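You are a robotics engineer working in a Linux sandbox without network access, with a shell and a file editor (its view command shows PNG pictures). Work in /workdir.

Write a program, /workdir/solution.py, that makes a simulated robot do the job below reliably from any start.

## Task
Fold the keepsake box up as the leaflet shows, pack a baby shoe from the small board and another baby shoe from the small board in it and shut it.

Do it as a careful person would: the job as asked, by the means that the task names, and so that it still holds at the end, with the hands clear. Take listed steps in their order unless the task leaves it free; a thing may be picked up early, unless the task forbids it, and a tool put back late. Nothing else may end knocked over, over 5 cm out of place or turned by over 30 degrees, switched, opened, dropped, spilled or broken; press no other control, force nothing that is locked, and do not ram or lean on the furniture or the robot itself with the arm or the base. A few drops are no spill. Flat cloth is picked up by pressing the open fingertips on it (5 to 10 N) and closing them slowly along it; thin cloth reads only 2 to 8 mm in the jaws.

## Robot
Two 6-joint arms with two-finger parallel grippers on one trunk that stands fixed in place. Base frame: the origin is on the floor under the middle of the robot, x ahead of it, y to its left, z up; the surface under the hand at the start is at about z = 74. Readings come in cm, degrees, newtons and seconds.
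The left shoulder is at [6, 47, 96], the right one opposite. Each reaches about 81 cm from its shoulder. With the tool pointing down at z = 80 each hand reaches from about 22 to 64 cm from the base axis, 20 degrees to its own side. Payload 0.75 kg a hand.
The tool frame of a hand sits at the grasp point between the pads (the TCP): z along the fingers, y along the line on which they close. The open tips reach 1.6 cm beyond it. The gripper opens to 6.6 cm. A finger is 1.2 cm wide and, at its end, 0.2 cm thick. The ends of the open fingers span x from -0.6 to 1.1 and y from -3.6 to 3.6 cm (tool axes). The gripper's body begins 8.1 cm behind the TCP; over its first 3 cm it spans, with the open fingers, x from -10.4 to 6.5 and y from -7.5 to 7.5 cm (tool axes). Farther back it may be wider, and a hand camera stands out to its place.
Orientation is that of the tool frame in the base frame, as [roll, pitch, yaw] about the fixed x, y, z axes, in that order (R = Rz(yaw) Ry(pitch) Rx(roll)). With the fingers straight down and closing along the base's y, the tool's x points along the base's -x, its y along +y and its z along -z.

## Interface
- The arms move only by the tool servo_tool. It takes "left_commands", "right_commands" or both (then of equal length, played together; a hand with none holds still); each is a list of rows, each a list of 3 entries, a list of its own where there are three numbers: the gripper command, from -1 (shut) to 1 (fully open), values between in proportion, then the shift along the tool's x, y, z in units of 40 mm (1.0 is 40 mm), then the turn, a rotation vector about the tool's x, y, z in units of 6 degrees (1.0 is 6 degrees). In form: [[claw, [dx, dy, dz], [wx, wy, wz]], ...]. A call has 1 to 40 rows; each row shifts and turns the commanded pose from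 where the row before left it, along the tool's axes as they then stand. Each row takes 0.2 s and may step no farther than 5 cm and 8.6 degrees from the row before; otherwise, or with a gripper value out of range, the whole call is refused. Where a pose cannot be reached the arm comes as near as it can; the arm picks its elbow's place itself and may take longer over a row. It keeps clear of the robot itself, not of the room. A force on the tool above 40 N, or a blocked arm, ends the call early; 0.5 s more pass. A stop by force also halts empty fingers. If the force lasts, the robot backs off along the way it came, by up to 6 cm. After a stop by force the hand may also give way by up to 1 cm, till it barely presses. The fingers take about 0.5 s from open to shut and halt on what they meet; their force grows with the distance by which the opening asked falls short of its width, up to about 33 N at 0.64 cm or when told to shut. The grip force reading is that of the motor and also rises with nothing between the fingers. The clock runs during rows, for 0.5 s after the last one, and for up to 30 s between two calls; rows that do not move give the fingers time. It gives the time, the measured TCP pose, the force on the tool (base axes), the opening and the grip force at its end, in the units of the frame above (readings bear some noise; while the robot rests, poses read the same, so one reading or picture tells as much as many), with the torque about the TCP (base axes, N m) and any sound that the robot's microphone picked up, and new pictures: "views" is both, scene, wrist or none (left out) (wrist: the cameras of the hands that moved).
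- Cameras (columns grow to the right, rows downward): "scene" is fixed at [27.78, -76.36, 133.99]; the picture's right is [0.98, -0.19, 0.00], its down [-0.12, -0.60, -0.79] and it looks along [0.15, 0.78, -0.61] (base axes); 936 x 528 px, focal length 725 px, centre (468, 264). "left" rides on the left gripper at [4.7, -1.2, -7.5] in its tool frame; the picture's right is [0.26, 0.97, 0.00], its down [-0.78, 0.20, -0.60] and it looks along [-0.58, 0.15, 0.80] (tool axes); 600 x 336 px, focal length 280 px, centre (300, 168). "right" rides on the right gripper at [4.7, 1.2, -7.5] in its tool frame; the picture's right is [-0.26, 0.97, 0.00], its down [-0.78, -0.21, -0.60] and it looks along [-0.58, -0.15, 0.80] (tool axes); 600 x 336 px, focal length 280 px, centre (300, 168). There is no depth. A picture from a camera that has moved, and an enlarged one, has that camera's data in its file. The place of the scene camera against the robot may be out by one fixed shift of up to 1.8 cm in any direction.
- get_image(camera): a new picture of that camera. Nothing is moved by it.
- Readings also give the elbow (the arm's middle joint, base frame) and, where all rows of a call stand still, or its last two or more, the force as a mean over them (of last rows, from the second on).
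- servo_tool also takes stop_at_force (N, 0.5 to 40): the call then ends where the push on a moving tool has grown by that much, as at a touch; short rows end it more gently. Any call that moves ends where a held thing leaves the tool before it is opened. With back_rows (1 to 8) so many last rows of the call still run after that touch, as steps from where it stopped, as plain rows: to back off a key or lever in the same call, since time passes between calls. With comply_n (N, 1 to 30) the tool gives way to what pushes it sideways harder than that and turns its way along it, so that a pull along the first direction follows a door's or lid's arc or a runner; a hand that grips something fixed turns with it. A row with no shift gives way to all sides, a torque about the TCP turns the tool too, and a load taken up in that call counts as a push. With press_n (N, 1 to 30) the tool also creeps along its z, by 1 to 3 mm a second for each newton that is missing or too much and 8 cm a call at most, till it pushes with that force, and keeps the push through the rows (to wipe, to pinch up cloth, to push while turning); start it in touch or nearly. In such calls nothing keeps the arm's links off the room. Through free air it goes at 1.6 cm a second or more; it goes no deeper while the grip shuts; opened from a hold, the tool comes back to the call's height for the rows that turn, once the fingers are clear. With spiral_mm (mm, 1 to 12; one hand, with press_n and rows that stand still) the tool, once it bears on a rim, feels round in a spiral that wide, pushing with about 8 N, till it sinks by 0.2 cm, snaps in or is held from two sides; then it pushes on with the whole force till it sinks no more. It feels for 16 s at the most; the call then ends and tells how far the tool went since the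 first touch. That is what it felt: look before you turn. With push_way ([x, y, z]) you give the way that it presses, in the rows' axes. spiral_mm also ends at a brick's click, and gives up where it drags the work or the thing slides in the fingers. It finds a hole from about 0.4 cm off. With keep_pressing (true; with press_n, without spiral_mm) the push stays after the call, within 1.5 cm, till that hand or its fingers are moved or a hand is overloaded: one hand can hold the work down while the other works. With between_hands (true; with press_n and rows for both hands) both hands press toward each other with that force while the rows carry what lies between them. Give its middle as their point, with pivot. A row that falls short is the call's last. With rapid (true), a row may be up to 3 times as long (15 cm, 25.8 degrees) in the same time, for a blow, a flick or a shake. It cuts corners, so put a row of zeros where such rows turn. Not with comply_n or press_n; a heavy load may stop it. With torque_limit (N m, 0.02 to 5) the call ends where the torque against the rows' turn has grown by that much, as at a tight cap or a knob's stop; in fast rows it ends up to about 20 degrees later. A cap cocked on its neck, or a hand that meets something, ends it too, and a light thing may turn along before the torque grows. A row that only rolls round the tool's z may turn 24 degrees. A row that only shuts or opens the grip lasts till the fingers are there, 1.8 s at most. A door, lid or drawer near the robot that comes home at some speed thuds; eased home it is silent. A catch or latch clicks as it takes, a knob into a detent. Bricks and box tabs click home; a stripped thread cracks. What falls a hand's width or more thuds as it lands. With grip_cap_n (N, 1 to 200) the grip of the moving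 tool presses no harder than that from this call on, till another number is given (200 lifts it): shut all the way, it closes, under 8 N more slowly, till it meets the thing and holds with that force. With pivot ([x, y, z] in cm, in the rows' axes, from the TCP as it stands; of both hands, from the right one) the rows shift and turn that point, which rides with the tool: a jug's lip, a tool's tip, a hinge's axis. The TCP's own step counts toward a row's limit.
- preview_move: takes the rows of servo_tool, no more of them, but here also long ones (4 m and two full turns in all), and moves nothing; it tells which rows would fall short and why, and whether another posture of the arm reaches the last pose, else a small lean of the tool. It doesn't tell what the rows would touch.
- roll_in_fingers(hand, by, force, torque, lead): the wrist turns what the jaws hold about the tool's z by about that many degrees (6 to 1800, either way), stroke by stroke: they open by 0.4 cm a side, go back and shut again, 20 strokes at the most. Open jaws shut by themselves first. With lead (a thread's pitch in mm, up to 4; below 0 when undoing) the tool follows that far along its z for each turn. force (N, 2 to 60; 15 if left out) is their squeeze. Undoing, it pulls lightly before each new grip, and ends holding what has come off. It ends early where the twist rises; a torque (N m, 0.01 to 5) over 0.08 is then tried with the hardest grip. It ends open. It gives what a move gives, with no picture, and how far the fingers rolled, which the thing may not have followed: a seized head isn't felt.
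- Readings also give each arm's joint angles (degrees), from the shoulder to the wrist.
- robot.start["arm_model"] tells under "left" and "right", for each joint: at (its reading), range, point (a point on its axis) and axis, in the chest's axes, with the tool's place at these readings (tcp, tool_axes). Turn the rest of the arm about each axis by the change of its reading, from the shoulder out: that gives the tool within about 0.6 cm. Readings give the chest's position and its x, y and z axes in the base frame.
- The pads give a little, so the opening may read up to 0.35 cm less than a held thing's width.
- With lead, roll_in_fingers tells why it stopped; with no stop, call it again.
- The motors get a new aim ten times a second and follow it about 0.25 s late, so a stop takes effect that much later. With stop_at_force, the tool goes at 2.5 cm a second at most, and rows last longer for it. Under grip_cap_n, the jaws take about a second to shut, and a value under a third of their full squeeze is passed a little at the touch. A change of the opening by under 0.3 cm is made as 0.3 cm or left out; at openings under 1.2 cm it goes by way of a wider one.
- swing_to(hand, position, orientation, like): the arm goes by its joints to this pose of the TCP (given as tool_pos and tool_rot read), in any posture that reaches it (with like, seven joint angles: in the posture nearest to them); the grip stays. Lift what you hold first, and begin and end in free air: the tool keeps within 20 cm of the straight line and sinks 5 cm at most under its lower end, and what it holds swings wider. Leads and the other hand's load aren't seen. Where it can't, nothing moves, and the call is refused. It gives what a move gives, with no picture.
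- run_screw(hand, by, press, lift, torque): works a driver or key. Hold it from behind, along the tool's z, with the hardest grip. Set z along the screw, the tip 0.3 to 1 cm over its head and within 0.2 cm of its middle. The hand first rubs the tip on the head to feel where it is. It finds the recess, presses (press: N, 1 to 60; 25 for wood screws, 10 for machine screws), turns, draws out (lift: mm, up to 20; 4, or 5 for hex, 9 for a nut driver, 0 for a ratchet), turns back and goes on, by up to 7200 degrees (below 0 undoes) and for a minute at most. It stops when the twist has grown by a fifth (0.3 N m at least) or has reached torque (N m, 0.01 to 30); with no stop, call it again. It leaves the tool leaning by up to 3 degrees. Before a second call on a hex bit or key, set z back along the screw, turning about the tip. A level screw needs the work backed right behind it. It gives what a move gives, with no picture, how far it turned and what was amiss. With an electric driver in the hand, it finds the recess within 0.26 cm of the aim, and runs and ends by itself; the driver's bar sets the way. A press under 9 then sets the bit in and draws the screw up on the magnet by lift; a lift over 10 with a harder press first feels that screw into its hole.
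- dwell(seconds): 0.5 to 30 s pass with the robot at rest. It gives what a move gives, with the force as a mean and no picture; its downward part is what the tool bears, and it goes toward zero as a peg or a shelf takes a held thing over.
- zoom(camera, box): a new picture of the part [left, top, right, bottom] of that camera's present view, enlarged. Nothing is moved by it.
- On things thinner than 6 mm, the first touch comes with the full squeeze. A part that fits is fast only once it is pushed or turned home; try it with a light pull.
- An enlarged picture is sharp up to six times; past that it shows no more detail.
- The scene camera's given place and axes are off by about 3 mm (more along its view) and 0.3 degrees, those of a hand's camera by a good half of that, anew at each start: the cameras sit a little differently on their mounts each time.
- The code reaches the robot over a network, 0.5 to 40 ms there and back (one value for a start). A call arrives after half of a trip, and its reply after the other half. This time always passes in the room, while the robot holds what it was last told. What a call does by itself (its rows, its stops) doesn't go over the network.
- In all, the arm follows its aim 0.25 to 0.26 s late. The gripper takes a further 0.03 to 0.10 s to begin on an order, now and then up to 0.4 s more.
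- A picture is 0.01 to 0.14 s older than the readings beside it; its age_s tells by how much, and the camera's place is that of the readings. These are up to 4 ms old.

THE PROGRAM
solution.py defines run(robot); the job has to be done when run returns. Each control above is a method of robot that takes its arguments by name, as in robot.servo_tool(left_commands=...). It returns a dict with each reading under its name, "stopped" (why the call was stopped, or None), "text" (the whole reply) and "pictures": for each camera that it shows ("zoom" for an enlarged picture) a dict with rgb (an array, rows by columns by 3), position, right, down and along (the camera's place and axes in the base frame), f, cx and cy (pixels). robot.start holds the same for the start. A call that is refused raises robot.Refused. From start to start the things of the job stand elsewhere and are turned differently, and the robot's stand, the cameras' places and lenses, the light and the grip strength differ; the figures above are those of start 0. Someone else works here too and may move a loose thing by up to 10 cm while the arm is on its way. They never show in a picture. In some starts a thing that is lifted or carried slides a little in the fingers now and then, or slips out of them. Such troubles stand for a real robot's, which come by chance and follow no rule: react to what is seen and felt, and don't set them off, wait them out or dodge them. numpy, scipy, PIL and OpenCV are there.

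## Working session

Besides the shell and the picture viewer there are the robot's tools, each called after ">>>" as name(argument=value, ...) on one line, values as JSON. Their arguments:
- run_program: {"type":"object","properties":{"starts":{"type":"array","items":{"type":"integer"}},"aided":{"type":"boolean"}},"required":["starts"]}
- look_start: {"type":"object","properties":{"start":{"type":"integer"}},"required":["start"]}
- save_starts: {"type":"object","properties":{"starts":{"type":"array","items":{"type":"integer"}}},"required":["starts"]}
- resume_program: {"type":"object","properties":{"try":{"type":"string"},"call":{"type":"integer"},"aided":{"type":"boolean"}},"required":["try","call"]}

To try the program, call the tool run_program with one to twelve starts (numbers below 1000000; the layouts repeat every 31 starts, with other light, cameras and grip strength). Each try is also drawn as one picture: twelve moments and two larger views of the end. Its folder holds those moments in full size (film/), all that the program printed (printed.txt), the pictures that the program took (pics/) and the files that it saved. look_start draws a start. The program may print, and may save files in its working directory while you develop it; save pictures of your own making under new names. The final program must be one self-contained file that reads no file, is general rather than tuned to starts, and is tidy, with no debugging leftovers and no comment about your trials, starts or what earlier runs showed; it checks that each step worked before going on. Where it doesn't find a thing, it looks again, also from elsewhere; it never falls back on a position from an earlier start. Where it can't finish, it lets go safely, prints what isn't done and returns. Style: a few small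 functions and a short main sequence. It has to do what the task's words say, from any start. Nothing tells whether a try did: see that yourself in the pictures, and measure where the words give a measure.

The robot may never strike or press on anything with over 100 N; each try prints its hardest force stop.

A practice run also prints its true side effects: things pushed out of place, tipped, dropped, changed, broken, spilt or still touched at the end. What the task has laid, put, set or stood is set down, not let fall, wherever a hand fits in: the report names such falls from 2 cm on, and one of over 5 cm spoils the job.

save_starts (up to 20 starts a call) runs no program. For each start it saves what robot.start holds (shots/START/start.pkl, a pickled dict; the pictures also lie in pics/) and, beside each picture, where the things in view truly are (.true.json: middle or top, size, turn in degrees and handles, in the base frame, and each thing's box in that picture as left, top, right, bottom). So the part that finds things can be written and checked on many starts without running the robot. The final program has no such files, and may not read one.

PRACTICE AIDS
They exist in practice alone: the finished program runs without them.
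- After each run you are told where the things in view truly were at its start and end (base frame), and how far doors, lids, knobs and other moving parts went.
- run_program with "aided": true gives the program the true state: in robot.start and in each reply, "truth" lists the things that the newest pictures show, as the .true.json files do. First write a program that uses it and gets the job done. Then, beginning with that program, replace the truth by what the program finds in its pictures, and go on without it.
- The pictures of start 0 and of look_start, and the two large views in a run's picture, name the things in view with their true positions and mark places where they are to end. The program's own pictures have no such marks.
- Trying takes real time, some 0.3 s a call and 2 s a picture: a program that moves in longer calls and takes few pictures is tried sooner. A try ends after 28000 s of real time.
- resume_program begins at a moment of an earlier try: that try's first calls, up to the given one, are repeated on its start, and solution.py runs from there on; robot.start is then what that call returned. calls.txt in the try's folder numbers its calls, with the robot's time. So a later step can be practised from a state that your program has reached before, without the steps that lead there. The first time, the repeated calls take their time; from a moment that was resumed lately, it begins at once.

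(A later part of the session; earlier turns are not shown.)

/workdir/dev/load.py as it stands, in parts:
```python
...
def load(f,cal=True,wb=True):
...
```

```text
truly, at the start (base frame, cm): keepsake box middle [44.6, -1.7, 74.1], turned 179.0 degrees; baby shoe middle [49.6, 30.5, 76.2], turned 64.0 degrees; keepsake box inside top [44.6, -1.9, 74.3], turned 179.0 degrees; baby shoe middle [36.8, 36.2, 76.2], turned 69.0 degrees; small board middle [43.2, 33.3, 74.2], turned 66.0 degrees; keepsake box right side middle [33.6, -1.5, 74.1], turned to -0.0 degrees (shut 90.0, open 0.0); keepsake box right front ear middle [33.8, 9.2, 74.1], turned to -0.0 degrees (shut 90.0, open 0.0); keepsake box inner wall middle [44.8, 15.4, 74.1], turned to -0.0 degrees (shut 90.0, open 0.0); keepsake box right back ear middle [33.5, -12.3, 74.1], turned to 0.0 degrees (shut 90.0, open 0.0); keepsake box wall top middle [44.8, 12.3, 74.1], turned to -0.0 degrees (shut 90.0, open 0.0); keepsake box front wall middle [44.7, 9.2, 74.1], turned to -0.0 degrees (shut 90.0, open 0.0); keepsake box back wall middle [44.4, -12.6, 74.1], turned to -0.0 degrees (shut 90.0, open 0.0); keepsake box right lid wing middle [34.4, -23.2, 74.1], turned to 0.0 degrees (shut 90.0, open 0.0); keepsake box left front ear middle [55.6, 8.9, 74.1], turned to -0.0 degrees (shut 90.0, open 0.0); keepsake box lid middle [44.3, -23.0, 74.1], turned to 0.0 degrees (shut 90.0, open 0.0); keepsake box left side middle [55.5, -1.8, 74.1], turned to -0.0 degrees (shut 90.0, open 0.0)
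truly, at the end (base frame, cm): keepsake box wall top middle [35.4, 3.1, 79.7], turned to 81.4 degrees (shut 90.0, open 0.0); keepsake box front wall middle [35.4, 3.5, 76.9], turned to 89.6 degrees (shut 90.0, open 0.0); keepsake box inner wall middle [35.4, 2.7, 77.0], turned to 97.7 degrees (shut 90.0, open 0.0); keepsake box lid flap middle [35.4, 2.3, 77.0], turned to 86.5 degrees (shut 90.0, open 0.0); small board middle [43.3, 33.5, 74.2], turned 66.0 degrees; keepsake box lid middle [35.4, -5.4, 79.5], turned to 93.4 degrees (shut 90.0, open 0.0); keepsake box right side middle [27.2, -4.7, 76.9], turned to 89.5 degrees (shut 90.0, open 0.0); keepsake box back wall middle [35.4, -13.0, 76.9], turned to 87.8 degrees (shut 90.0, open 0.0); keepsake box left side middle [43.5, -4.7, 76.9], turned to 90.2 degrees (shut 90.0, open 0.0)
truly, parts that move: keepsake box right side turns from 90 (shut) to 0 (open) degrees: -0 at the start, -0 to 150 on the way, 89.5 at the end; keepsake box right front ear turns from 90 (shut) to 0 (open) degrees: -0 at the start, -41.3 to 153.6 on the way, 89.6 at the end; keepsake box inner wall turns from 90 (shut) to 0 (open) degrees: -0 at the start, -0.1 to 110.1 on the way, 97.7 at the end; keepsake box right back ear turns from 90 (shut) to 0 (open) degrees: 0 at the start, -41.2 to 153.5 on the way, 89.5 at the end; keepsake box wall top turns from 90 (shut) to 0 (open) degrees: -0 at the start, -0 to 97.9 on the way, 81.4 at the end; keepsake box front wall turns from 90 (shut) to 0 (open) degrees: -0 at the start, -2.3 to 90.5 on the way, 89.6 at the end; keepsake box back wall turns from 90 (shut) to 0 (open) degrees: -0 at the start, -1.3 to 90.5 on the way, 87.8 at the end; keepsake box right lid wing turns from 90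 (shut) to 0 (open) degrees: 0 at the start, 0 to 158.2 on the way, 91.9 at the end

start 507: the program ran to its end; ended at 1323 s after 749 calls; force stops 0; side effects: none; picture: runs/086_start507/film.png
truly, at the start (base frame, cm): keepsake box middle [48.2, -8.9, 74.1], turned 170.0 degrees; baby shoe middle [52.5, 24.5, 76.2], turned -88.0 degrees; keepsake box inside top [48.2, -9.1, 74.3], turned 170.0 degrees; baby shoe middle [38.5, 24.8, 76.2], turned -93.0 degrees; keepsake box right side middle [37.4, -7.1, 74.1], turned to -0.0 degrees (shut 90.0, open 0.0); keepsake box right back ear middle [35.6, -17.7, 74.1], turned to 0.0 degrees (shut 90.0, open 0.0); keepsake box right front ear middle [39.3, 3.5, 74.1], turned to -0.0 degrees (shut 90.0, open 0.0); keepsake box back wall middle [46.4, -19.7, 74.1], turned to -0.0 degrees (shut 90.0, open 0.0); keepsake box front wall middle [50.0, 1.9, 74.1], turned to -0.0 degrees (shut 90.0, open 0.0); keepsake box right lid wing middle [34.9, -28.6, 74.1], turned to 0.0 degrees (shut 90.0, open 0.0); keepsake box wall top middle [50.5, 4.9, 74.1], turned to -0.0 degrees (shut 90.0, open 0.0); small board middle [45.5, 24.7, 74.2], turned -91.0 degrees; keepsake box inner wall middle [51.1, 7.9, 74.1], turned to -0.0 degrees (shut 90.0, open 0.0); keepsake box lid middle [44.6, -29.9, 74.1], turned to 0.0 degrees (shut 90.0, open 0.0); keepsake box left side middle [59.0, -10.7, 74.1], turned to -0.0 degrees (shut 90.0, open 0.0); keepsake box left back ear middle [57.1, -21.3, 74.1], turned to 0.0 degrees (shut 90.0, open 0.0)
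truly, at the end (base frame, cm): keepsake box wall top middle [34.3, 3.5, 79.7], turned to 82.0 degrees (shut 90.0, open 0.0); keepsake box front wall middle [34.3, 3.8, 76.9], turned to 89.6 degrees (shut 90.0, open 0.0); keepsake box inner wall middle [34.3, 3.1, 77.0], turned to 98.1 degrees (shut 90.0, open 0.0); small board middle [45.6, 24.4, 74.2], turned -91.0 degrees; keepsake box lid middle [34.2, -5.1, 79.4], turned to 94.1 degrees (shut 90.0, open 0.0); keepsake box right side middle [26.0, -4.3, 76.9], turned to 89.8 degrees (shut 90.0, open 0.0); keepsake box right lid wing middle [26.5, -4.7, 77.2], turned to 91.5 degrees (shut 90.0, open 0.0); keepsake box back wall middle [34.1, -12.6, 76.9], turned to 87.8 degrees (shut 90.0, open 0.0); keepsake box left side middle [42.3, -4.5, 76.9], turned to 89.8 degrees (shut 90.0, open 0.0)
truly, parts that move: keepsake box right side turns from 90 (shut) to 0 (open) degrees: -0 at the start, -0 to 154.9 on the way, 89.8 at the end; keepsake box right back ear turns from 90 (shut) to 0 (open) degrees: 0 at the start, -57.7 to 154.5 on the way, 89.5 at the end; keepsake box right front ear turns from 90 (shut) to 0 (open) degrees: -0 at the start, -57.8 to 153.2 on the way, 89.6 at the end; keepsake box back wall turns from 90 (shut) to 0 (open) degrees: -0 at the start, -1.2 to 90.5 on the way, 87.8 at the end; keepsake box front wall turns from 90 (shut) to 0 (open) degrees: -0 at the start, -2.2 to 90.5 on the way, 89.6 at the end; keepsake box right lid wing turns from 90 (shut) to 0 (open) degrees: 0 at the start, 0 to 161.1 on the way, 91.5 at the end; keepsake box wall top turns from 90 (shut) to 0 (open) degrees: -0 at the start, -0 to 98.1 on the way, 82 at the end; keepsake box inner wall turns from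 90 (shut) to 0 (open) degrees: -0 at the start, -0 to 110.3 on the way, 98.1 at the end

start 540: the program ran to its end; ended at 1343 s after 763 calls; force stops 0; side effects: none; picture: runs/086_start540/film.png
truly, at the start (base frame, cm): keepsake box middle [42.4, -11.6, 74.1], turned 144.0 degrees; baby shoe middle [32.0, 22.4, 76.2], turned -82.0 degrees; keepsake box inside top [42.3, -11.7, 74.3], turned 144.0 degrees; baby shoe middle [45.8, 24.8, 76.2], turned -77.0 degrees; keepsake box right side middle [33.5, -5.2, 74.1], turned to -0.0 degrees (shut 90.0, open 0.0); small board middle [38.9, 23.7, 74.2], turned -80.0 degrees; keepsake box right back ear middle [27.2, -13.9, 74.1], turned to 0.0 degrees (shut 90.0, open 0.0); keepsake box right front ear middle [39.9, 3.5, 74.1], turned to -0.0 degrees (shut 90.0, open 0.0); keepsake box back wall middle [36.0, -20.4, 74.1], turned to -0.0 degrees (shut 90.0, open 0.0); keepsake box front wall middle [48.8, -2.7, 74.1], turned to -0.0 degrees (shut 90.0, open 0.0); keepsake box wall top middle [50.6, -0.3, 74.1], turned to -0.0 degrees (shut 90.0, open 0.0); keepsake box left side middle [51.2, -18.0, 74.1], turned to -0.0 degrees (shut 90.0, open 0.0); keepsake box inner wall middle [52.4, 2.2, 74.1], turned to -0.0 degrees (shut 90.0, open 0.0); keepsake box right lid wing middle [21.7, -23.3, 74.1], turned to 0.0 degrees (shut 90.0, open 0.0); keepsake box lid middle [29.8, -28.8, 74.1], turned to 0.0 degrees (shut 90.0, open 0.0); keepsake box left back ear middle [44.9, -26.7, 74.1], turned to 0.0 degrees (shut 90.0, open 0.0)
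truly, at the end (base frame, cm): keepsake box wall top middle [35.3, 2.9, 79.7], turned to 81.4 degrees (shut 90.0, open 0.0); small board middle [38.9, 23.4, 74.2], turned -80.0 degrees; keepsake box front wall middle [35.3, 3.3, 76.9], turned to 89.6 degrees (shut 90.0, open 0.0); keepsake box inner wall middle [35.3, 2.6, 77.0], turned to 97.8 degrees (shut 90.0, open 0.0); keepsake box lid middle [35.1, -5.6, 79.3], turned to 94.5 degrees (shut 90.0, open 0.0); keepsake box right side middle [26.9, -4.7, 76.9], turned to 89.7 degrees (shut 90.0, open 0.0); keepsake box right lid wing middle [27.4, -5.2, 77.2], turned to 91.4 degrees (shut 90.0, open 0.0); keepsake box back wall middle [34.9, -13.2, 76.9], turned to 87.9 degrees (shut 90.0, open 0.0); keepsake box left side middle [43.2, -5.1, 76.9], turned to 89.7 degrees (shut 90.0, open 0.0)
truly, parts that move: keepsake box right side turns from 90 (shut) to 0 (open) degrees: -0 at the start, -0 to 150.9 on the way, 89.7 at the end; keepsake box right back ear turns from 90 (shut) to 0 (open) degrees: 0 at the start, -44.7 to 154.5 on the way, 89.5 at the end; keepsake box right front ear turns from 90 (shut) to 0 (open) degrees: -0 at the start, -44.7 to 153.5 on the way, 89.6 at the end; keepsake box back wall turns from 90 (shut) to 0 (open) degrees: -0 at the start, -1.1 to 90.5 on the way, 87.9 at the end; keepsake box front wall turns from 90 (shut) to 0 (open) degrees: -0 at the start, -2 to 90.5 on the way, 89.6 at the end; keepsake box wall top turns from 90 (shut) to 0 (open) degrees: -0 at the start, -0 to 98 on the way, 81.4 at the end; keepsake box left side turns from 90 (shut) to 0 (open) degrees: -0 at the start, -0 to 155.9 on the way, 89.7 at the end; keepsake box inner wall turns from 90 (shut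) to 0 (open) degrees: -0 at the start, -0 to 109.4 on the way, 97.8 at the end

start 541: the program ran to its end; ended at 1506 s after 881 calls; force stops 0; side effects: none; picture: runs/086_start541/film.png
truly, at the start (base frame, cm): keepsake box middle [38.4, -8.5, 74.1], turned 166.0 degrees; baby shoe middle [47.4, 23.2, 76.2], turned -83.0 degrees; keepsake box inside top [38.3, -8.7, 74.3], turned 166.0 degrees; baby shoe middle [33.5, 22.1, 76.2], turned -88.0 degrees; small board middle [40.4, 22.7, 74.2], turned -86.0 degrees; keepsake box inner wall middle [42.6, 8.0, 74.1], turned to 0.0 degrees (shut 90.0, open 0.0); keepsake box wall top middle [41.9, 5.1, 74.1], turned to -0.0 degrees (shut 90.0, open 0.0); keepsake box right front ear middle [30.5, 4.6, 74.1], turned to -0.0 degrees (shut 90.0, open 0.0); keepsake box back wall middle [35.6, -19.1, 74.1], turned to -0.0 degrees (shut 90.0, open 0.0); keepsake box right back ear middle [25.1, -16.2, 74.1], turned to 0.0 degrees (shut 90.0, open 0.0); keepsake box right side middle [27.8, -5.8, 74.1], turned to -0.0 degrees (shut 90.0, open 0.0); keepsake box front wall middle [41.1, 2.1, 74.1], turned to -0.0 degrees (shut 90.0, open 0.0); keepsake box left back ear middle [46.2, -21.6, 74.1], turned to 0.0 degrees (shut 90.0, open 0.0); keepsake box lid middle [33.1, -29.2, 74.1], turned to 0.0 degrees (shut 90.0, open 0.0); keepsake box left side middle [48.9, -11.2, 74.1], turned to -0.0 degrees (shut 90.0, open 0.0); keepsake box right lid wing middle [23.5, -27.0, 74.1], turned to 0.0 degrees (shut 90.0, open 0.0)
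truly, at the end (base frame, cm): keepsake box wall top middle [35.3, 3.7, 79.7], turned to 81.7 degrees (shut 90.0, open 0.0); small board middle [40.4, 22.5, 74.2], turned -85.0 degrees; keepsake box front wall middle [35.3, 4.0, 76.9], turned to 89.6 degrees (shut 90.0, open 0.0); keepsake box inner wall middle [35.3, 3.3, 77.0], turned to 97.6 degrees (shut 90.0, open 0.0); keepsake box lid flap middle [35.3, 2.8, 76.8], turned to 85.6 degrees (shut 90.0, open 0.0); keepsake box lid middle [35.1, -4.9, 79.4], turned to 94.1 degrees (shut 90.0, open 0.0); keepsake box right side middle [27.0, -4.0, 76.9], turned to 89.7 degrees (shut 90.0, open 0.0); keepsake box right lid wing middle [27.5, -4.5, 77.3], turned to 91.4 degrees (shut 90.0, open 0.0); keepsake box back wall middle [35.0, -12.4, 76.9], turned to 87.8 degrees (shut 90.0, open 0.0); keepsake box left side middle [43.3, -4.3, 76.9], turned to 90.1 degrees (shut 90.0, open 0.0); red network plug middle [41.3, -64.6, 75.8], turned 0.0 degrees; black power plug middle [36.5, -69.3, 75.8], turned 0.0 degrees
truly, parts that move: keepsake box inner wall turns from 90 (shut) to 0 (open) degrees: 0 at the start, 0 to 110 on the way, 97.6 at the end; keepsake box wall top turns from 90 (shut) to 0 (open) degrees: -0 at the start, -0.1 to 98.2 on the way, 81.7 at the end; keepsake box right front ear turns from 90 (shut) to 0 (open) degrees: -0 at the start, -45.8 to 153.9 on the way, 89.6 at the end; keepsake box back wall turns from 90 (shut) to 0 (open) degrees: -0 at the start, -0.6 to 90.5 on the way, 87.8 at the end; keepsake box right back ear turns from 90 (shut) to 0 (open) degrees: 0 at the start, -45.7 to 153.7 on the way, 89.5 at the end; keepsake box right side turns from 90 (shut) to 0 (open) degrees: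 -0 at the start, -0 to 150.9 on the way, 89.7 at the end; keepsake box front wall turns from 90 (shut) to 0 (open) degrees: -0 at the start, -2.3 to 90.5 on the way, 89.6 at the end; keepsake box left back ear turns from 90 (shut) to 0 (open) degrees: 0 at the start, -52.3 to 152.8 on the way, 89.5 at the end

start 535: the program ran to its end; ended at 1271 s after 725 calls; force stops 0; side effects: none; picture: runs/086_start535/film.png
truly, at the start (base frame, cm): keepsake box middle [44.6, -3.7, 74.1], turned 173.0 degrees; baby shoe middle [31.4, 26.3, 76.2], turned -106.0 degrees; keepsake box inside top [44.5, -3.9, 74.3], turned 173.0 degrees; baby shoe middle [45.0, 23.0, 76.2], turned -101.0 degrees; keepsake box right side middle [33.7, -2.4, 74.1], turned to -0.0 degrees (shut 90.0, open 0.0); small board middle [38.3, 24.7, 74.2], turned -104.0 degrees; keepsake box right back ear middle [32.5, -13.1, 74.1], turned to 0.0 degrees (shut 90.0, open 0.0); keepsake box right front ear middle [35.0, 8.2, 74.1], turned to -0.0 degrees (shut 90.0, open 0.0); keepsake box back wall middle [43.3, -14.6, 74.1], turned to -0.0 degrees (shut 90.0, open 0.0); keepsake box inner wall middle [46.5, 13.2, 74.1], turned to 0.0 degrees (shut 90.0, open 0.0); keepsake box right lid wing middle [32.3, -24.1, 74.1], turned to 0.0 degrees (shut 90.0, open 0.0); keepsake box wall top middle [46.2, 10.2, 74.1], turned to -0.0 degrees (shut 90.0, open 0.0); keepsake box front wall middle [45.8, 7.2, 74.1], turned to -0.0 degrees (shut 90.0, open 0.0); keepsake box lid middle [42.1, -24.9, 74.1], turned to 0.0 degrees (shut 90.0, open 0.0); keepsake box left side middle [55.4, -5.0, 74.1], turned to -0.0 degrees (shut 90.0, open 0.0); keepsake box left back ear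 middle [54.2, -15.6, 74.1], turned to 0.0 degrees (shut 90.0, open 0.0)
truly, at the end (base frame, cm): keepsake box wall top middle [35.2, 2.7, 79.7], turned to 81.1 degrees (shut 90.0, open 0.0); small board middle [38.2, 24.5, 74.2], turned -104.0 degrees; keepsake box front wall middle [35.2, 3.0, 76.9], turned to 89.6 degrees (shut 90.0, open 0.0); keepsake box inner wall middle [35.2, 2.3, 77.0], turned to 98.1 degrees (shut 90.0, open 0.0); keepsake box lid middle [35.0, -5.8, 79.4], turned to 94.0 degrees (shut 90.0, open 0.0); keepsake box right side middle [26.8, -4.9, 76.9], turned to 89.6 degrees (shut 90.0, open 0.0); keepsake box back wall middle [34.8, -13.4, 76.9], turned to 87.9 degrees (shut 90.0, open 0.0); keepsake box left side middle [43.1, -5.4, 76.9], turned to 89.7 degrees (shut 90.0, open 0.0)
truly, parts that move: keepsake box right side turns from 90 (shut) to 0 (open) degrees: -0 at the start, -0 to 150.3 on the way, 89.6 at the end; keepsake box right back ear turns from 90 (shut) to 0 (open) degrees: 0 at the start, -43.6 to 153.3 on the way, 89.5 at the end; keepsake box right front ear turns from 90 (shut) to 0 (open) degrees: -0 at the start, -43.7 to 154.8 on the way, 89.6 at the end; keepsake box back wall turns from 90 (shut) to 0 (open) degrees: -0 at the start, -1 to 90.5 on the way, 87.9 at the end; keepsake box inner wall turns from 90 (shut) to 0 (open) degrees: 0 at the start, 0 to 109.1 on the way, 98.1 at the end; keepsake box right lid wing turns from 90 (shut) to 0 (open) degrees: 0 at the start, 0 to 161.2 on the way, 91.8 at the end; keepsake box wall top turns from 90 (shut) to 0 (open) degrees: -0 at the start, -0.1 to 98.2 on the way, 81.1 at the end; keepsake box front wall turns from 90 (shut) to 0 (open) degrees: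 -0 at the start, -3.4 to 90.5 on the way, 89.6 at the end

start 521: the program ran to its end; ended at 1287 s after 723 calls; force stops 0; side effects: none; picture: runs/086_start521/film.png
truly, at the start (base frame, cm): keepsake box middle [39.9, -0.4, 74.1], turned -167.0 degrees; baby shoe middle [35.8, 27.2, 76.2], turned -110.0 degrees; keepsake box inside top [39.9, -0.6, 74.3], turned -167.0 degrees; baby shoe middle [49.1, 22.8, 76.2], turned -105.0 degrees; keepsake box right side middle [29.2, -2.8, 74.1], turned to -0.0 degrees (shut 90.0, open 0.0); keepsake box right back ear middle [31.6, -13.3, 74.1], turned to 0.0 degrees (shut 90.0, open 0.0); keepsake box right front ear middle [26.8, 7.7, 74.1], turned to -0.0 degrees (shut 90.0, open 0.0); small board middle [42.4, 25.1, 74.2], turned -108.0 degrees; keepsake box back wall middle [42.3, -11.0, 74.1], turned to -0.0 degrees (shut 90.0, open 0.0); keepsake box inner wall middle [36.1, 16.2, 74.1], turned to -0.0 degrees (shut 90.0, open 0.0); keepsake box front wall middle [37.4, 10.3, 74.1], turned to -0.0 degrees (shut 90.0, open 0.0); keepsake box right lid wing middle [35.1, -23.7, 74.1], turned to 0.0 degrees (shut 90.0, open 0.0); keepsake box wall top middle [36.7, 13.3, 74.1], turned to -0.0 degrees (shut 90.0, open 0.0); keepsake box lid middle [44.6, -21.2, 74.1], turned to 0.0 degrees (shut 90.0, open 0.0); keepsake box left side middle [50.5, 2.0, 74.1], turned to -0.0 degrees (shut 90.0, open 0.0); keepsake box left back ear middle [52.9, -8.4, 74.1], turned to 0.0 degrees (shut 90.0, open 0.0)
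truly, at the end (base frame, cm): keepsake box wall top middle [35.8, 3.1, 79.7], turned to 81.9 degrees (shut 90.0, open 0.0); keepsake box front wall middle [35.8, 3.4, 76.9], turned to 89.5 degrees (shut 90.0, open 0.0); small board middle [42.3, 24.9, 74.2], turned -108.0 degrees; keepsake box inner wall middle [35.8, 2.7, 77.0], turned to 97.4 degrees (shut 90.0, open 0.0); keepsake box lid middle [35.8, -5.5, 79.4], turned to 94.1 degrees (shut 90.0, open 0.0); keepsake box right side middle [27.6, -4.8, 76.9], turned to 89.6 degrees (shut 90.0, open 0.0); keepsake box right lid wing middle [28.2, -5.3, 77.3], turned to 92.0 degrees (shut 90.0, open 0.0); keepsake box back wall middle [35.8, -13.0, 76.9], turned to 87.8 degrees (shut 90.0, open 0.0); keepsake box left side middle [44.0, -4.7, 76.9], turned to 89.7 degrees (shut 90.0, open 0.0); red network plug middle [41.3, -64.6, 75.8], turned 0.0 degrees; black power plug middle [36.5, -69.3, 75.8], turned 0.0 degrees
truly, parts that move: keepsake box right side turns from 90 (shut) to 0 (open) degrees: -0 at the start, -0 to 153.4 on the way, 89.6 at the end; keepsake box right back ear turns from 90 (shut) to 0 (open) degrees: 0 at the start, -52 to 154.4 on the way, 89.5 at the end; keepsake box right front ear turns from 90 (shut) to 0 (open) degrees: -0 at the start, -52 to 153.9 on the way, 89.6 at the end; keepsake box back wall turns from 90 (shut) to 0 (open) degrees: -0 at the start, -1 to 90.5 on the way, 87.8 at the end; keepsake box inner wall turns from 90 (shut) to 0 (open) degrees: -0 at the start, -0 to 109.8 on the way, 97.4 at the end; keepsake box front wall turns from 90 (shut) to 0 (open) degrees: -0 at the start, -3.5 to 90.5 on the way, 89.5 at the end; keepsake box right lid wing turns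 from 90 (shut) to 0 (open) degrees: 0 at the start, 0 to 160.8 on the way, 92 at the end; keepsake box wall top turns from 90 (shut) to 0 (open) degrees: -0 at the start, -0.1 to 98 on the way, 81.9 at the end

start 515: the program ran to its end; ended at 1296 s after 734 calls; force stops 0; side effects: none; picture: runs/086_start515/film.png
truly, at the start (base frame, cm): keepsake box middle [48.5, -1.7, 74.1], turned -174.0 degrees; baby shoe middle [53.6, 32.6, 76.2], turned -80.0 degrees; keepsake box inside top [48.5, -1.8, 74.3], turned -174.0 degrees; baby shoe middle [39.7, 31.0, 76.2], turned -85.0 degrees; keepsake box right side middle [37.6, -2.9, 74.1], turned to -0.0 degrees (shut 90.0, open 0.0); small board middle [46.6, 31.8, 74.2], turned -83.0 degrees; keepsake box right front ear middle [36.4, 7.8, 74.1], turned to -0.0 degrees (shut 90.0, open 0.0); keepsake box right back ear middle [38.8, -13.6, 74.1], turned to 0.0 degrees (shut 90.0, open 0.0); keepsake box front wall middle [47.3, 9.2, 74.1], turned to -0.0 degrees (shut 90.0, open 0.0); keepsake box back wall middle [49.7, -12.5, 74.1], turned to -0.0 degrees (shut 90.0, open 0.0); keepsake box wall top middle [46.9, 12.3, 74.1], turned to -0.0 degrees (shut 90.0, open 0.0); keepsake box inner wall middle [46.6, 15.3, 74.1], turned to -0.0 degrees (shut 90.0, open 0.0); keepsake box right lid wing middle [41.1, -24.3, 74.1], turned to 0.0 degrees (shut 90.0, open 0.0); keepsake box lid middle [50.8, -22.9, 74.1], turned to 0.0 degrees (shut 90.0, open 0.0); keepsake box left side middle [59.3, -0.5, 74.1], turned to -0.0 degrees (shut 90.0, open 0.0); keepsake box left front ear middle [58.1, 10.2, 74.1], turned to -0.0 degrees (shut 90.0, open 0.0)
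truly, at the end (base frame, cm): keepsake box wall top middle [35.7, 3.9, 79.7], turned to 81.0 degrees (shut 90.0, open 0.0); keepsake box front wall middle [35.7, 4.2, 76.9], turned to 89.6 degrees (shut 90.0, open 0.0); keepsake box inner wall middle [35.7, 3.5, 77.0], turned to 98.2 degrees (shut 90.0, open 0.0); small board middle [46.7, 31.6, 74.2], turned -84.0 degrees; keepsake box lid middle [35.7, -4.7, 79.4], turned to 94.0 degrees (shut 90.0, open 0.0); keepsake box right side middle [27.6, -4.0, 76.9], turned to 89.8 degrees (shut 90.0, open 0.0); keepsake box right lid wing middle [28.0, -4.4, 77.3], turned to 90.9 degrees (shut 90.0, open 0.0); keepsake box back wall middle [35.7, -12.3, 76.9], turned to 87.8 degrees (shut 90.0, open 0.0); keepsake box left side middle [43.9, -4.0, 76.9], turned to 89.6 degrees (shut 90.0, open 0.0)
truly, parts that move: keepsake box right side turns from 90 (shut) to 0 (open) degrees: -0 at the start, -0 to 155.7 on the way, 89.8 at the end; keepsake box right front ear turns from 90 (shut) to 0 (open) degrees: -0 at the start, -60.3 to 153.2 on the way, 89.6 at the end; keepsake box right back ear turns from 90 (shut) to 0 (open) degrees: 0 at the start, -60.3 to 153.1 on the way, 89.5 at the end; keepsake box front wall turns from 90 (shut) to 0 (open) degrees: -0 at the start, -3.3 to 90.5 on the way, 89.6 at the end; keepsake box back wall turns from 90 (shut) to 0 (open) degrees: -0 at the start, -0.9 to 90.5 on the way, 87.8 at the end; keepsake box wall top turns from 90 (shut) to 0 (open) degrees: -0 at the start, -0 to 98.1 on the way, 81 at the end; keepsake box inner wall turns from 90 (shut) to 0 (open) degrees: -0 at the start, -0 to 109.3 on the way, 98.2 at the end; keepsake box right lid wing turns from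 90 (shut) to 0 (open) degrees: 0 at the start, 0 to 157.6 on the way, 90.9 at the end

start 573: the program ran to its end; ended at 1306 s after 734 calls; force stops 0; side effects: none; picture: runs/086_start573/film.png
truly, at the start (base frame, cm): keepsake box middle [42.7, -6.3, 74.1], turned -166.0 degrees; baby shoe middle [32.0, 23.7, 76.2], turned -84.0 degrees; keepsake box inside top [42.7, -6.5, 74.3], turned -166.0 degrees; baby shoe middle [45.9, 25.6, 76.2], turned -79.0 degrees; keepsake box right side middle [32.1, -9.0, 74.1], turned to -0.0 degrees (shut 90.0, open 0.0); small board middle [39.0, 24.7, 74.2], turned -82.0 degrees; keepsake box right back ear middle [34.7, -19.4, 74.1], turned to 0.0 degrees (shut 90.0, open 0.0); keepsake box right front ear middle [29.5, 1.4, 74.1], turned to -0.0 degrees (shut 90.0, open 0.0); keepsake box back wall middle [45.4, -16.9, 74.1], turned to -0.0 degrees (shut 90.0, open 0.0); keepsake box front wall middle [40.1, 4.3, 74.1], turned to -0.0 degrees (shut 90.0, open 0.0); keepsake box inner wall middle [38.6, 10.2, 74.1], turned to -0.0 degrees (shut 90.0, open 0.0); keepsake box wall top middle [39.3, 7.3, 74.1], turned to -0.0 degrees (shut 90.0, open 0.0); keepsake box left side middle [53.3, -3.7, 74.1], turned to -0.0 degrees (shut 90.0, open 0.0); keepsake box left front ear middle [50.7, 6.7, 74.1], turned to -0.0 degrees (shut 90.0, open 0.0); keepsake box right lid wing middle [38.4, -29.7, 74.1], turned to 0.0 degrees (shut 90.0, open 0.0); keepsake box left back ear middle [55.9, -14.1, 74.1], turned to 0.0 degrees (shut 90.0, open 0.0)
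truly, at the end (base frame, cm): keepsake box wall top middle [36.0, 3.6, 79.7], turned to 80.9 degrees (shut 90.0, open 0.0); small board middle [39.0, 24.5, 74.2], turned -82.0 degrees; keepsake box front wall middle [36.0, 3.9, 76.9], turned to 89.6 degrees (shut 90.0, open 0.0); keepsake box inner wall middle [36.0, 3.2, 77.0], turned to 98.3 degrees (shut 90.0, open 0.0); keepsake box lid flap middle [36.0, 2.8, 77.0], turned to 86.4 degrees (shut 90.0, open 0.0); keepsake box lid middle [35.9, -4.9, 79.5], turned to 93.4 degrees (shut 90.0, open 0.0); keepsake box right lid wing middle [28.3, -4.6, 77.3], turned to 91.1 degrees (shut 90.0, open 0.0); keepsake box right side middle [27.8, -4.1, 76.9], turned to 89.7 degrees (shut 90.0, open 0.0); keepsake box back wall middle [35.8, -12.5, 76.9], turned to 87.8 degrees (shut 90.0, open 0.0); keepsake box left side middle [44.1, -4.3, 76.9], turned to 89.6 degrees (shut 90.0, open 0.0); red network plug middle [41.3, -64.6, 75.8], turned 0.0 degrees; black power plug middle [36.5, -69.3, 75.8], turned 0.0 degrees
truly, parts that move: keepsake box right side turns from 90 (shut) to 0 (open) degrees: -0 at the start, -0 to 151.4 on the way, 89.7 at the end; keepsake box right back ear turns from 90 (shut) to 0 (open) degrees: 0 at the start, -47 to 153.2 on the way, 89.5 at the end; keepsake box right front ear turns from 90 (shut) to 0 (open) degrees: -0 at the start, -47 to 153.7 on the way, 89.6 at the end; keepsake box back wall turns from 90 (shut) to 0 (open) degrees: -0 at the start, -0.9 to 90.5 on the way, 87.8 at the end; keepsake box front wall turns from 90 (shut) to 0 (open) degrees: -0 at the start, -2.4 to 90.5 on the way, 89.6 at the end; keepsake box inner wall turns from 90 (shut) to 0 (open) degrees: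 -0 at the start, -0 to 109.4 on the way, 98.3 at the end; keepsake box wall top turns from 90 (shut) to 0 (open) degrees: -0 at the start, -0 to 98 on the way, 80.9 at the end; keepsake box left side turns from 90 (shut) to 0 (open) degrees: -0 at the start, -0 to 157.9 on the way, 89.6 at the end

start 545: the program ran to its end; ended at 1272 s after 720 calls; force stops 0; side effects: none; picture: runs/086_start545/film.png
truly, at the start (base frame, cm): keepsake box middle [40.1, -0.9, 74.1], turned -176.0 degrees; baby shoe middle [38.7, 29.8, 76.2], turned 74.0 degrees; keepsake box inside top [40.1, -1.1, 74.3], turned -176.0 degrees; baby shoe middle [52.0, 25.2, 76.2], turned 69.0 degrees; keepsake box right side middle [29.2, -1.8, 74.1], turned to -0.0 degrees (shut 90.0, open 0.0); keepsake box right back ear middle [30.1, -12.5, 74.1], turned to 0.0 degrees (shut 90.0, open 0.0); keepsake box back wall middle [40.9, -11.8, 74.1], turned to -0.0 degrees (shut 90.0, open 0.0); small board middle [45.3, 27.4, 74.2], turned 71.0 degrees; keepsake box right front ear middle [28.4, 8.9, 74.1], turned to -0.0 degrees (shut 90.0, open 0.0); keepsake box front wall middle [39.3, 10.0, 74.1], turned to -0.0 degrees (shut 90.0, open 0.0); keepsake box right lid wing middle [32.0, -23.3, 74.1], turned to 0.0 degrees (shut 90.0, open 0.0); keepsake box left side middle [51.0, -0.1, 74.1], turned to -0.0 degrees (shut 90.0, open 0.0); keepsake box lid middle [41.8, -22.2, 74.1], turned to 0.0 degrees (shut 90.0, open 0.0); keepsake box left back ear middle [51.8, -10.8, 74.1], turned to 0.0 degrees (shut 90.0, open 0.0); keepsake box wall top middle [39.0, 13.0, 74.1], turned to -0.0 degrees (shut 90.0, open 0.0); keepsake box inner wall middle [38.8,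 16.1, 74.1], turned to -0.0 degrees (shut 90.0, open 0.0)
truly, at the end (base frame, cm): keepsake box wall top middle [34.3, 3.0, 79.7], turned to 81.5 degrees (shut 90.0, open 0.0); keepsake box front wall middle [34.3, 3.4, 76.9], turned to 89.6 degrees (shut 90.0, open 0.0); keepsake box inner wall middle [34.3, 2.7, 77.0], turned to 97.7 degrees (shut 90.0, open 0.0); small board middle [45.4, 27.5, 74.2], turned 71.0 degrees; keepsake box lid middle [34.2, -5.5, 79.4], turned to 94.0 degrees (shut 90.0, open 0.0); keepsake box right side middle [26.1, -4.8, 76.9], turned to 89.6 degrees (shut 90.0, open 0.0); keepsake box right lid wing middle [26.6, -5.2, 77.3], turned to 91.3 degrees (shut 90.0, open 0.0); keepsake box back wall middle [34.2, -13.1, 76.9], turned to 87.8 degrees (shut 90.0, open 0.0); keepsake box left side middle [42.4, -4.8, 76.9], turned to 89.7 degrees (shut 90.0, open 0.0)
truly, parts that move: keepsake box right side turns from 90 (shut) to 0 (open) degrees: -0 at the start, -0 to 154.7 on the way, 89.6 at the end; keepsake box right back ear turns from 90 (shut) to 0 (open) degrees: 0 at the start, -56.3 to 153.1 on the way, 89.5 at the end; keepsake box back wall turns from 90 (shut) to 0 (open) degrees: -0 at the start, -0.9 to 90.5 on the way, 87.8 at the end; keepsake box right front ear turns from 90 (shut) to 0 (open) degrees: -0 at the start, -56.4 to 153.5 on the way, 89.6 at the end; keepsake box front wall turns from 90 (shut) to 0 (open) degrees: -0 at the start, -1.8 to 90.5 on the way, 89.6 at the end; keepsake box right lid wing turns from 90 (shut) to 0 (open) degrees: 0 at the start, 0 to 159.1 on the way, 91.3 at the end; keepsake box left side turns from 90 (shut) to 0 (open) degrees: -0 at the start, -0 to 158.5 on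 the way, 89.7 at the end; keepsake box lid turns from 90 (shut) to 0 (open) degrees: 0 at the start, -0.1 to 94 on the way, 94 at the end
```

```bash
cd /workdir; for d in runs/086*; do echo "== $d $(grep calibrated $d/log.txt | cut -c1-40) | $(grep ' shoes' $d/log.txt | grep true | tail -1 | sed 's/.*true//')"; grep -E "TROUBLE|LOST|STOP|SHORT|Not done|thud" $d/log.txt | cut -c1-200; done
cat > dev/shoecheck.py <<'E'
# last picture from above the open box of each try -> tmp/a.png
import sys,glob,json,cv2,numpy as np
ims=[]
for d in sorted(glob.glob(f'/workdir/runs/{sys.argv[1]}*')):
    best=None
    for f in sorted(glob.glob(d+'/pics/*_left.json')):
        j=json.load(open(f)); p=np.array(j['position']); a=np.array(j['along'])
        if a[0]>.4 and abs(a[1])<.35 and p[0]<27 and -3<p[1]<12 and 95<p[2]<102: best=f
    im=cv2.resize(cv2.imread(best[:-4]+'png'),(400,224)) if best else np.zeros((224,400,3),np.uint8)
    cv2.putText(im,d.split('/')[-1]+' '+(best or '').split('/')[-1][:3],(4,14),0,.5,(0,255,255)); ims.append(im)
while len(ims)%4: ims.append(ims[0]*0)
cv2.imwrite('/workdir/tmp/a.png',np.vstack([np.hstack(ims[i:i+4]) for i in range(0,len(ims),4)]))
E
python3 dev/shoecheck.py 080; cat runs/080*/printed.txt
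```

```text
== runs/086_start104 #20 calibrated 995 0.95 [48.  -8.8 -9.7] |  [(33.1, 2.9, 76.1, 11.0, 0), (32.7, 8.5, 76.1, 10.0, 0)]
#66 LOST 0.6 4 0 11 ahead1.20 g0.72 [ 9.2 -2.   1.3] F[ 0.2 -1.  -0.6] w6.59  [35.6, -9.6, 0.0]
#66 TROUBLE the finger slipped off the far wall
#585 LOST 0.7 4 0 11 ahead1.64 g0.99 [ -0.  -28.6   1.3] F[ 0.5  0.  -2.1] w6.58  [32.4, 5.9, 9.0]
#585 TROUBLE the finger slipped off the flap
#612 LOST 0.7 4 0 11 ahead1.43 g0.86 [ -0.  -28.8   1.1] F[ 0.2  0.2 -1.1] w6.58  [31.9, 6.4, 8.0]
#612 TROUBLE the finger slipped off the flap
#639 LOST 0.7 4 0 11 ahead1.44 g0.86 [  0.  -28.8   1.2] F[-0.3  0.  -1.6] w6.58  [32.2, 6.3, 8.0]
#639 TROUBLE the finger slipped off the flap
== runs/086_start105 #20 calibrated 1207 0.96 [42.6 -7.1 14.5 |  [(33.3, 3.1, 76.1, 10.0, 0), (32.4, 8.7, 76.1, 9.0, 0)]
STOP 373 stopped in row 2 (left hand): the held thing left the tool; the commanded pose is now the measured one
STOP 374 stopped in row 2 (left hand): the held thing left the tool; the commanded pose is now the measured one
STOP 376 stopped in row 1 (left hand): the held thing left the tool; the commanded pose is now the measured one
== runs/086_start507 #20 calibrated 1054 0.96 [49.  -8.2 -8.9 |  [(31.8, 2.4, 76.1, 11.0, 0), (31.4, 8.0, 76.1, 9.0, 0)]
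STOP 372 stopped in row 2 (left hand): the held thing left the tool; the commanded pose is now the measured one
STOP 373 stopped in row 2 (left hand): the held thing left the tool; the commanded pose is now the measured one
STOP 374 stopped in row 2 (left hand): the held thing left the tool; the commanded pose is now the measured one
== runs/086_start515 #20 calibrated 1188 0.99 [48.4 -1.9  6.4 |  [(32.9, 3.6, 76.1, 11.0, 0), (32.4, 9.3, 76.1, 11.0, 0)]
STOP 367 stopped in row 2 (left hand): the held thing left the tool; the commanded pose is now the measured one
STOP 368 stopped in row 2 (left hand): the held thing left the tool; the commanded pose is now the measured one
== runs/086_start521 #20 calibrated 1101 0.99 [39.6 -0.5 12.5 |  [(33.6, 3.4, 76.1, 11.0, 0), (32.9, 8.8, 76.1, 10.0, 0)]
STOP 358 stopped in row 2 (left hand): the held thing left the tool; the commanded pose is now the measured one
== runs/086_start531 #20 calibrated 1199 0.98 [44.5 -1.6 -0.9 |  [(32.7, 4.1, 76.1, 7.0, 0), (31.9, 9.7, 76.1, 8.0, 0)]
STOP 373 stopped in row 2 (left hand): the held thing left the tool; the commanded pose is now the measured one
#503 LOST 1.1 4 14 11 ahead1.54 g1.09 [ -7.5 -22.9   1.3] F[ 1.2  1.5 -1.4] w6.61  [32.8, 5.2, 22.0]
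#503 TROUBLE the finger slipped off the near wing
== runs/086_start535 #20 calibrated 1121 0.99 [44.9 -3.3 -5.7 |  [(33.1, 3.3, 76.1, 9.0, 0), (32.4, 8.7, 76.1, 9.0, 0)]
STOP 361 stopped in row 1 (left hand): the held thing left the tool; the commanded pose is now the measured one
STOP 362 stopped in row 2 (left hand): the held thing left the tool; the commanded pose is now the measured one
== runs/086_start540 #20 calibrated 941 0.97 [ 42.5 -11.2 -35 |  [(32.7, 2.8, 76.1, 10.0, 0), (32.3, 8.4, 76.1, 9.0, 0)]
STOP 398 stopped in row 2 (left hand): the held thing left the tool; the commanded pose is now the measured one
STOP 399 stopped in row 2 (left hand): the held thing left the tool; the commanded pose is now the measured one
STOP 400 stopped in row 2 (left hand): the held thing left the tool; the commanded pose is now the measured one
== runs/086_start541 #20 calibrated 984 0.98 [ 38.1  -8.5 -13 |  [(33.5, 3.6, 76.1, 10.0, 0), (32.9, 9.0, 76.1, 10.0, 0)]
#131 TROUBLE the box does not slide into place
STOP 514 stopped in row 2 (left hand): the held thing left the tool; the commanded pose is now the measured one
STOP 515 stopped in row 2 (left hand): the held thing left the tool; the commanded pose is now the measured one
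== runs/086_start545 #20 calibrated 1196 0.99 [41.1 -1.1  4.7 |  [(31.6, 4.3, 76.1, 9.0, 0), (31.4, 9.9, 76.1, 8.0, 0)]
STOP 359 stopped in row 1 (left hand): the held thing left the tool; the commanded pose is now the measured one
== runs/086_start551 #20 calibrated 1029 0.99 [32.8  1.4 -8.2 |  [(32.8, 3.5, 76.1, 7.0, 0), (32.4, 8.9, 76.1, 7.0, 0)]
STOP 360 stopped in row 2 (left hand): the held thing left the tool; the commanded pose is now the measured one
STOP 361 stopped in row 2 (left hand): the held thing left the tool; the commanded pose is now the measured one
== runs/086_start573 #20 calibrated 1151 0.98 [42.3 -6.4 14.4 |  [(33.6, 4.0, 76.1, 10.0, 0), (33.0, 9.5, 76.1, 10.0, 0)]
STOP 360 stopped in row 2 (left hand): the held thing left the tool; the commanded pose is now the measured one
STOP 361 stopped in row 2 (left hand): the held thing left the tool; the commanded pose is now the measured one
STOP 362 stopped in row 2 (left hand): the held thing left the tool; the commanded pose is now the measured one
Not done: fold the box, pack the shoes, shut the box (the near wall is not up).
```

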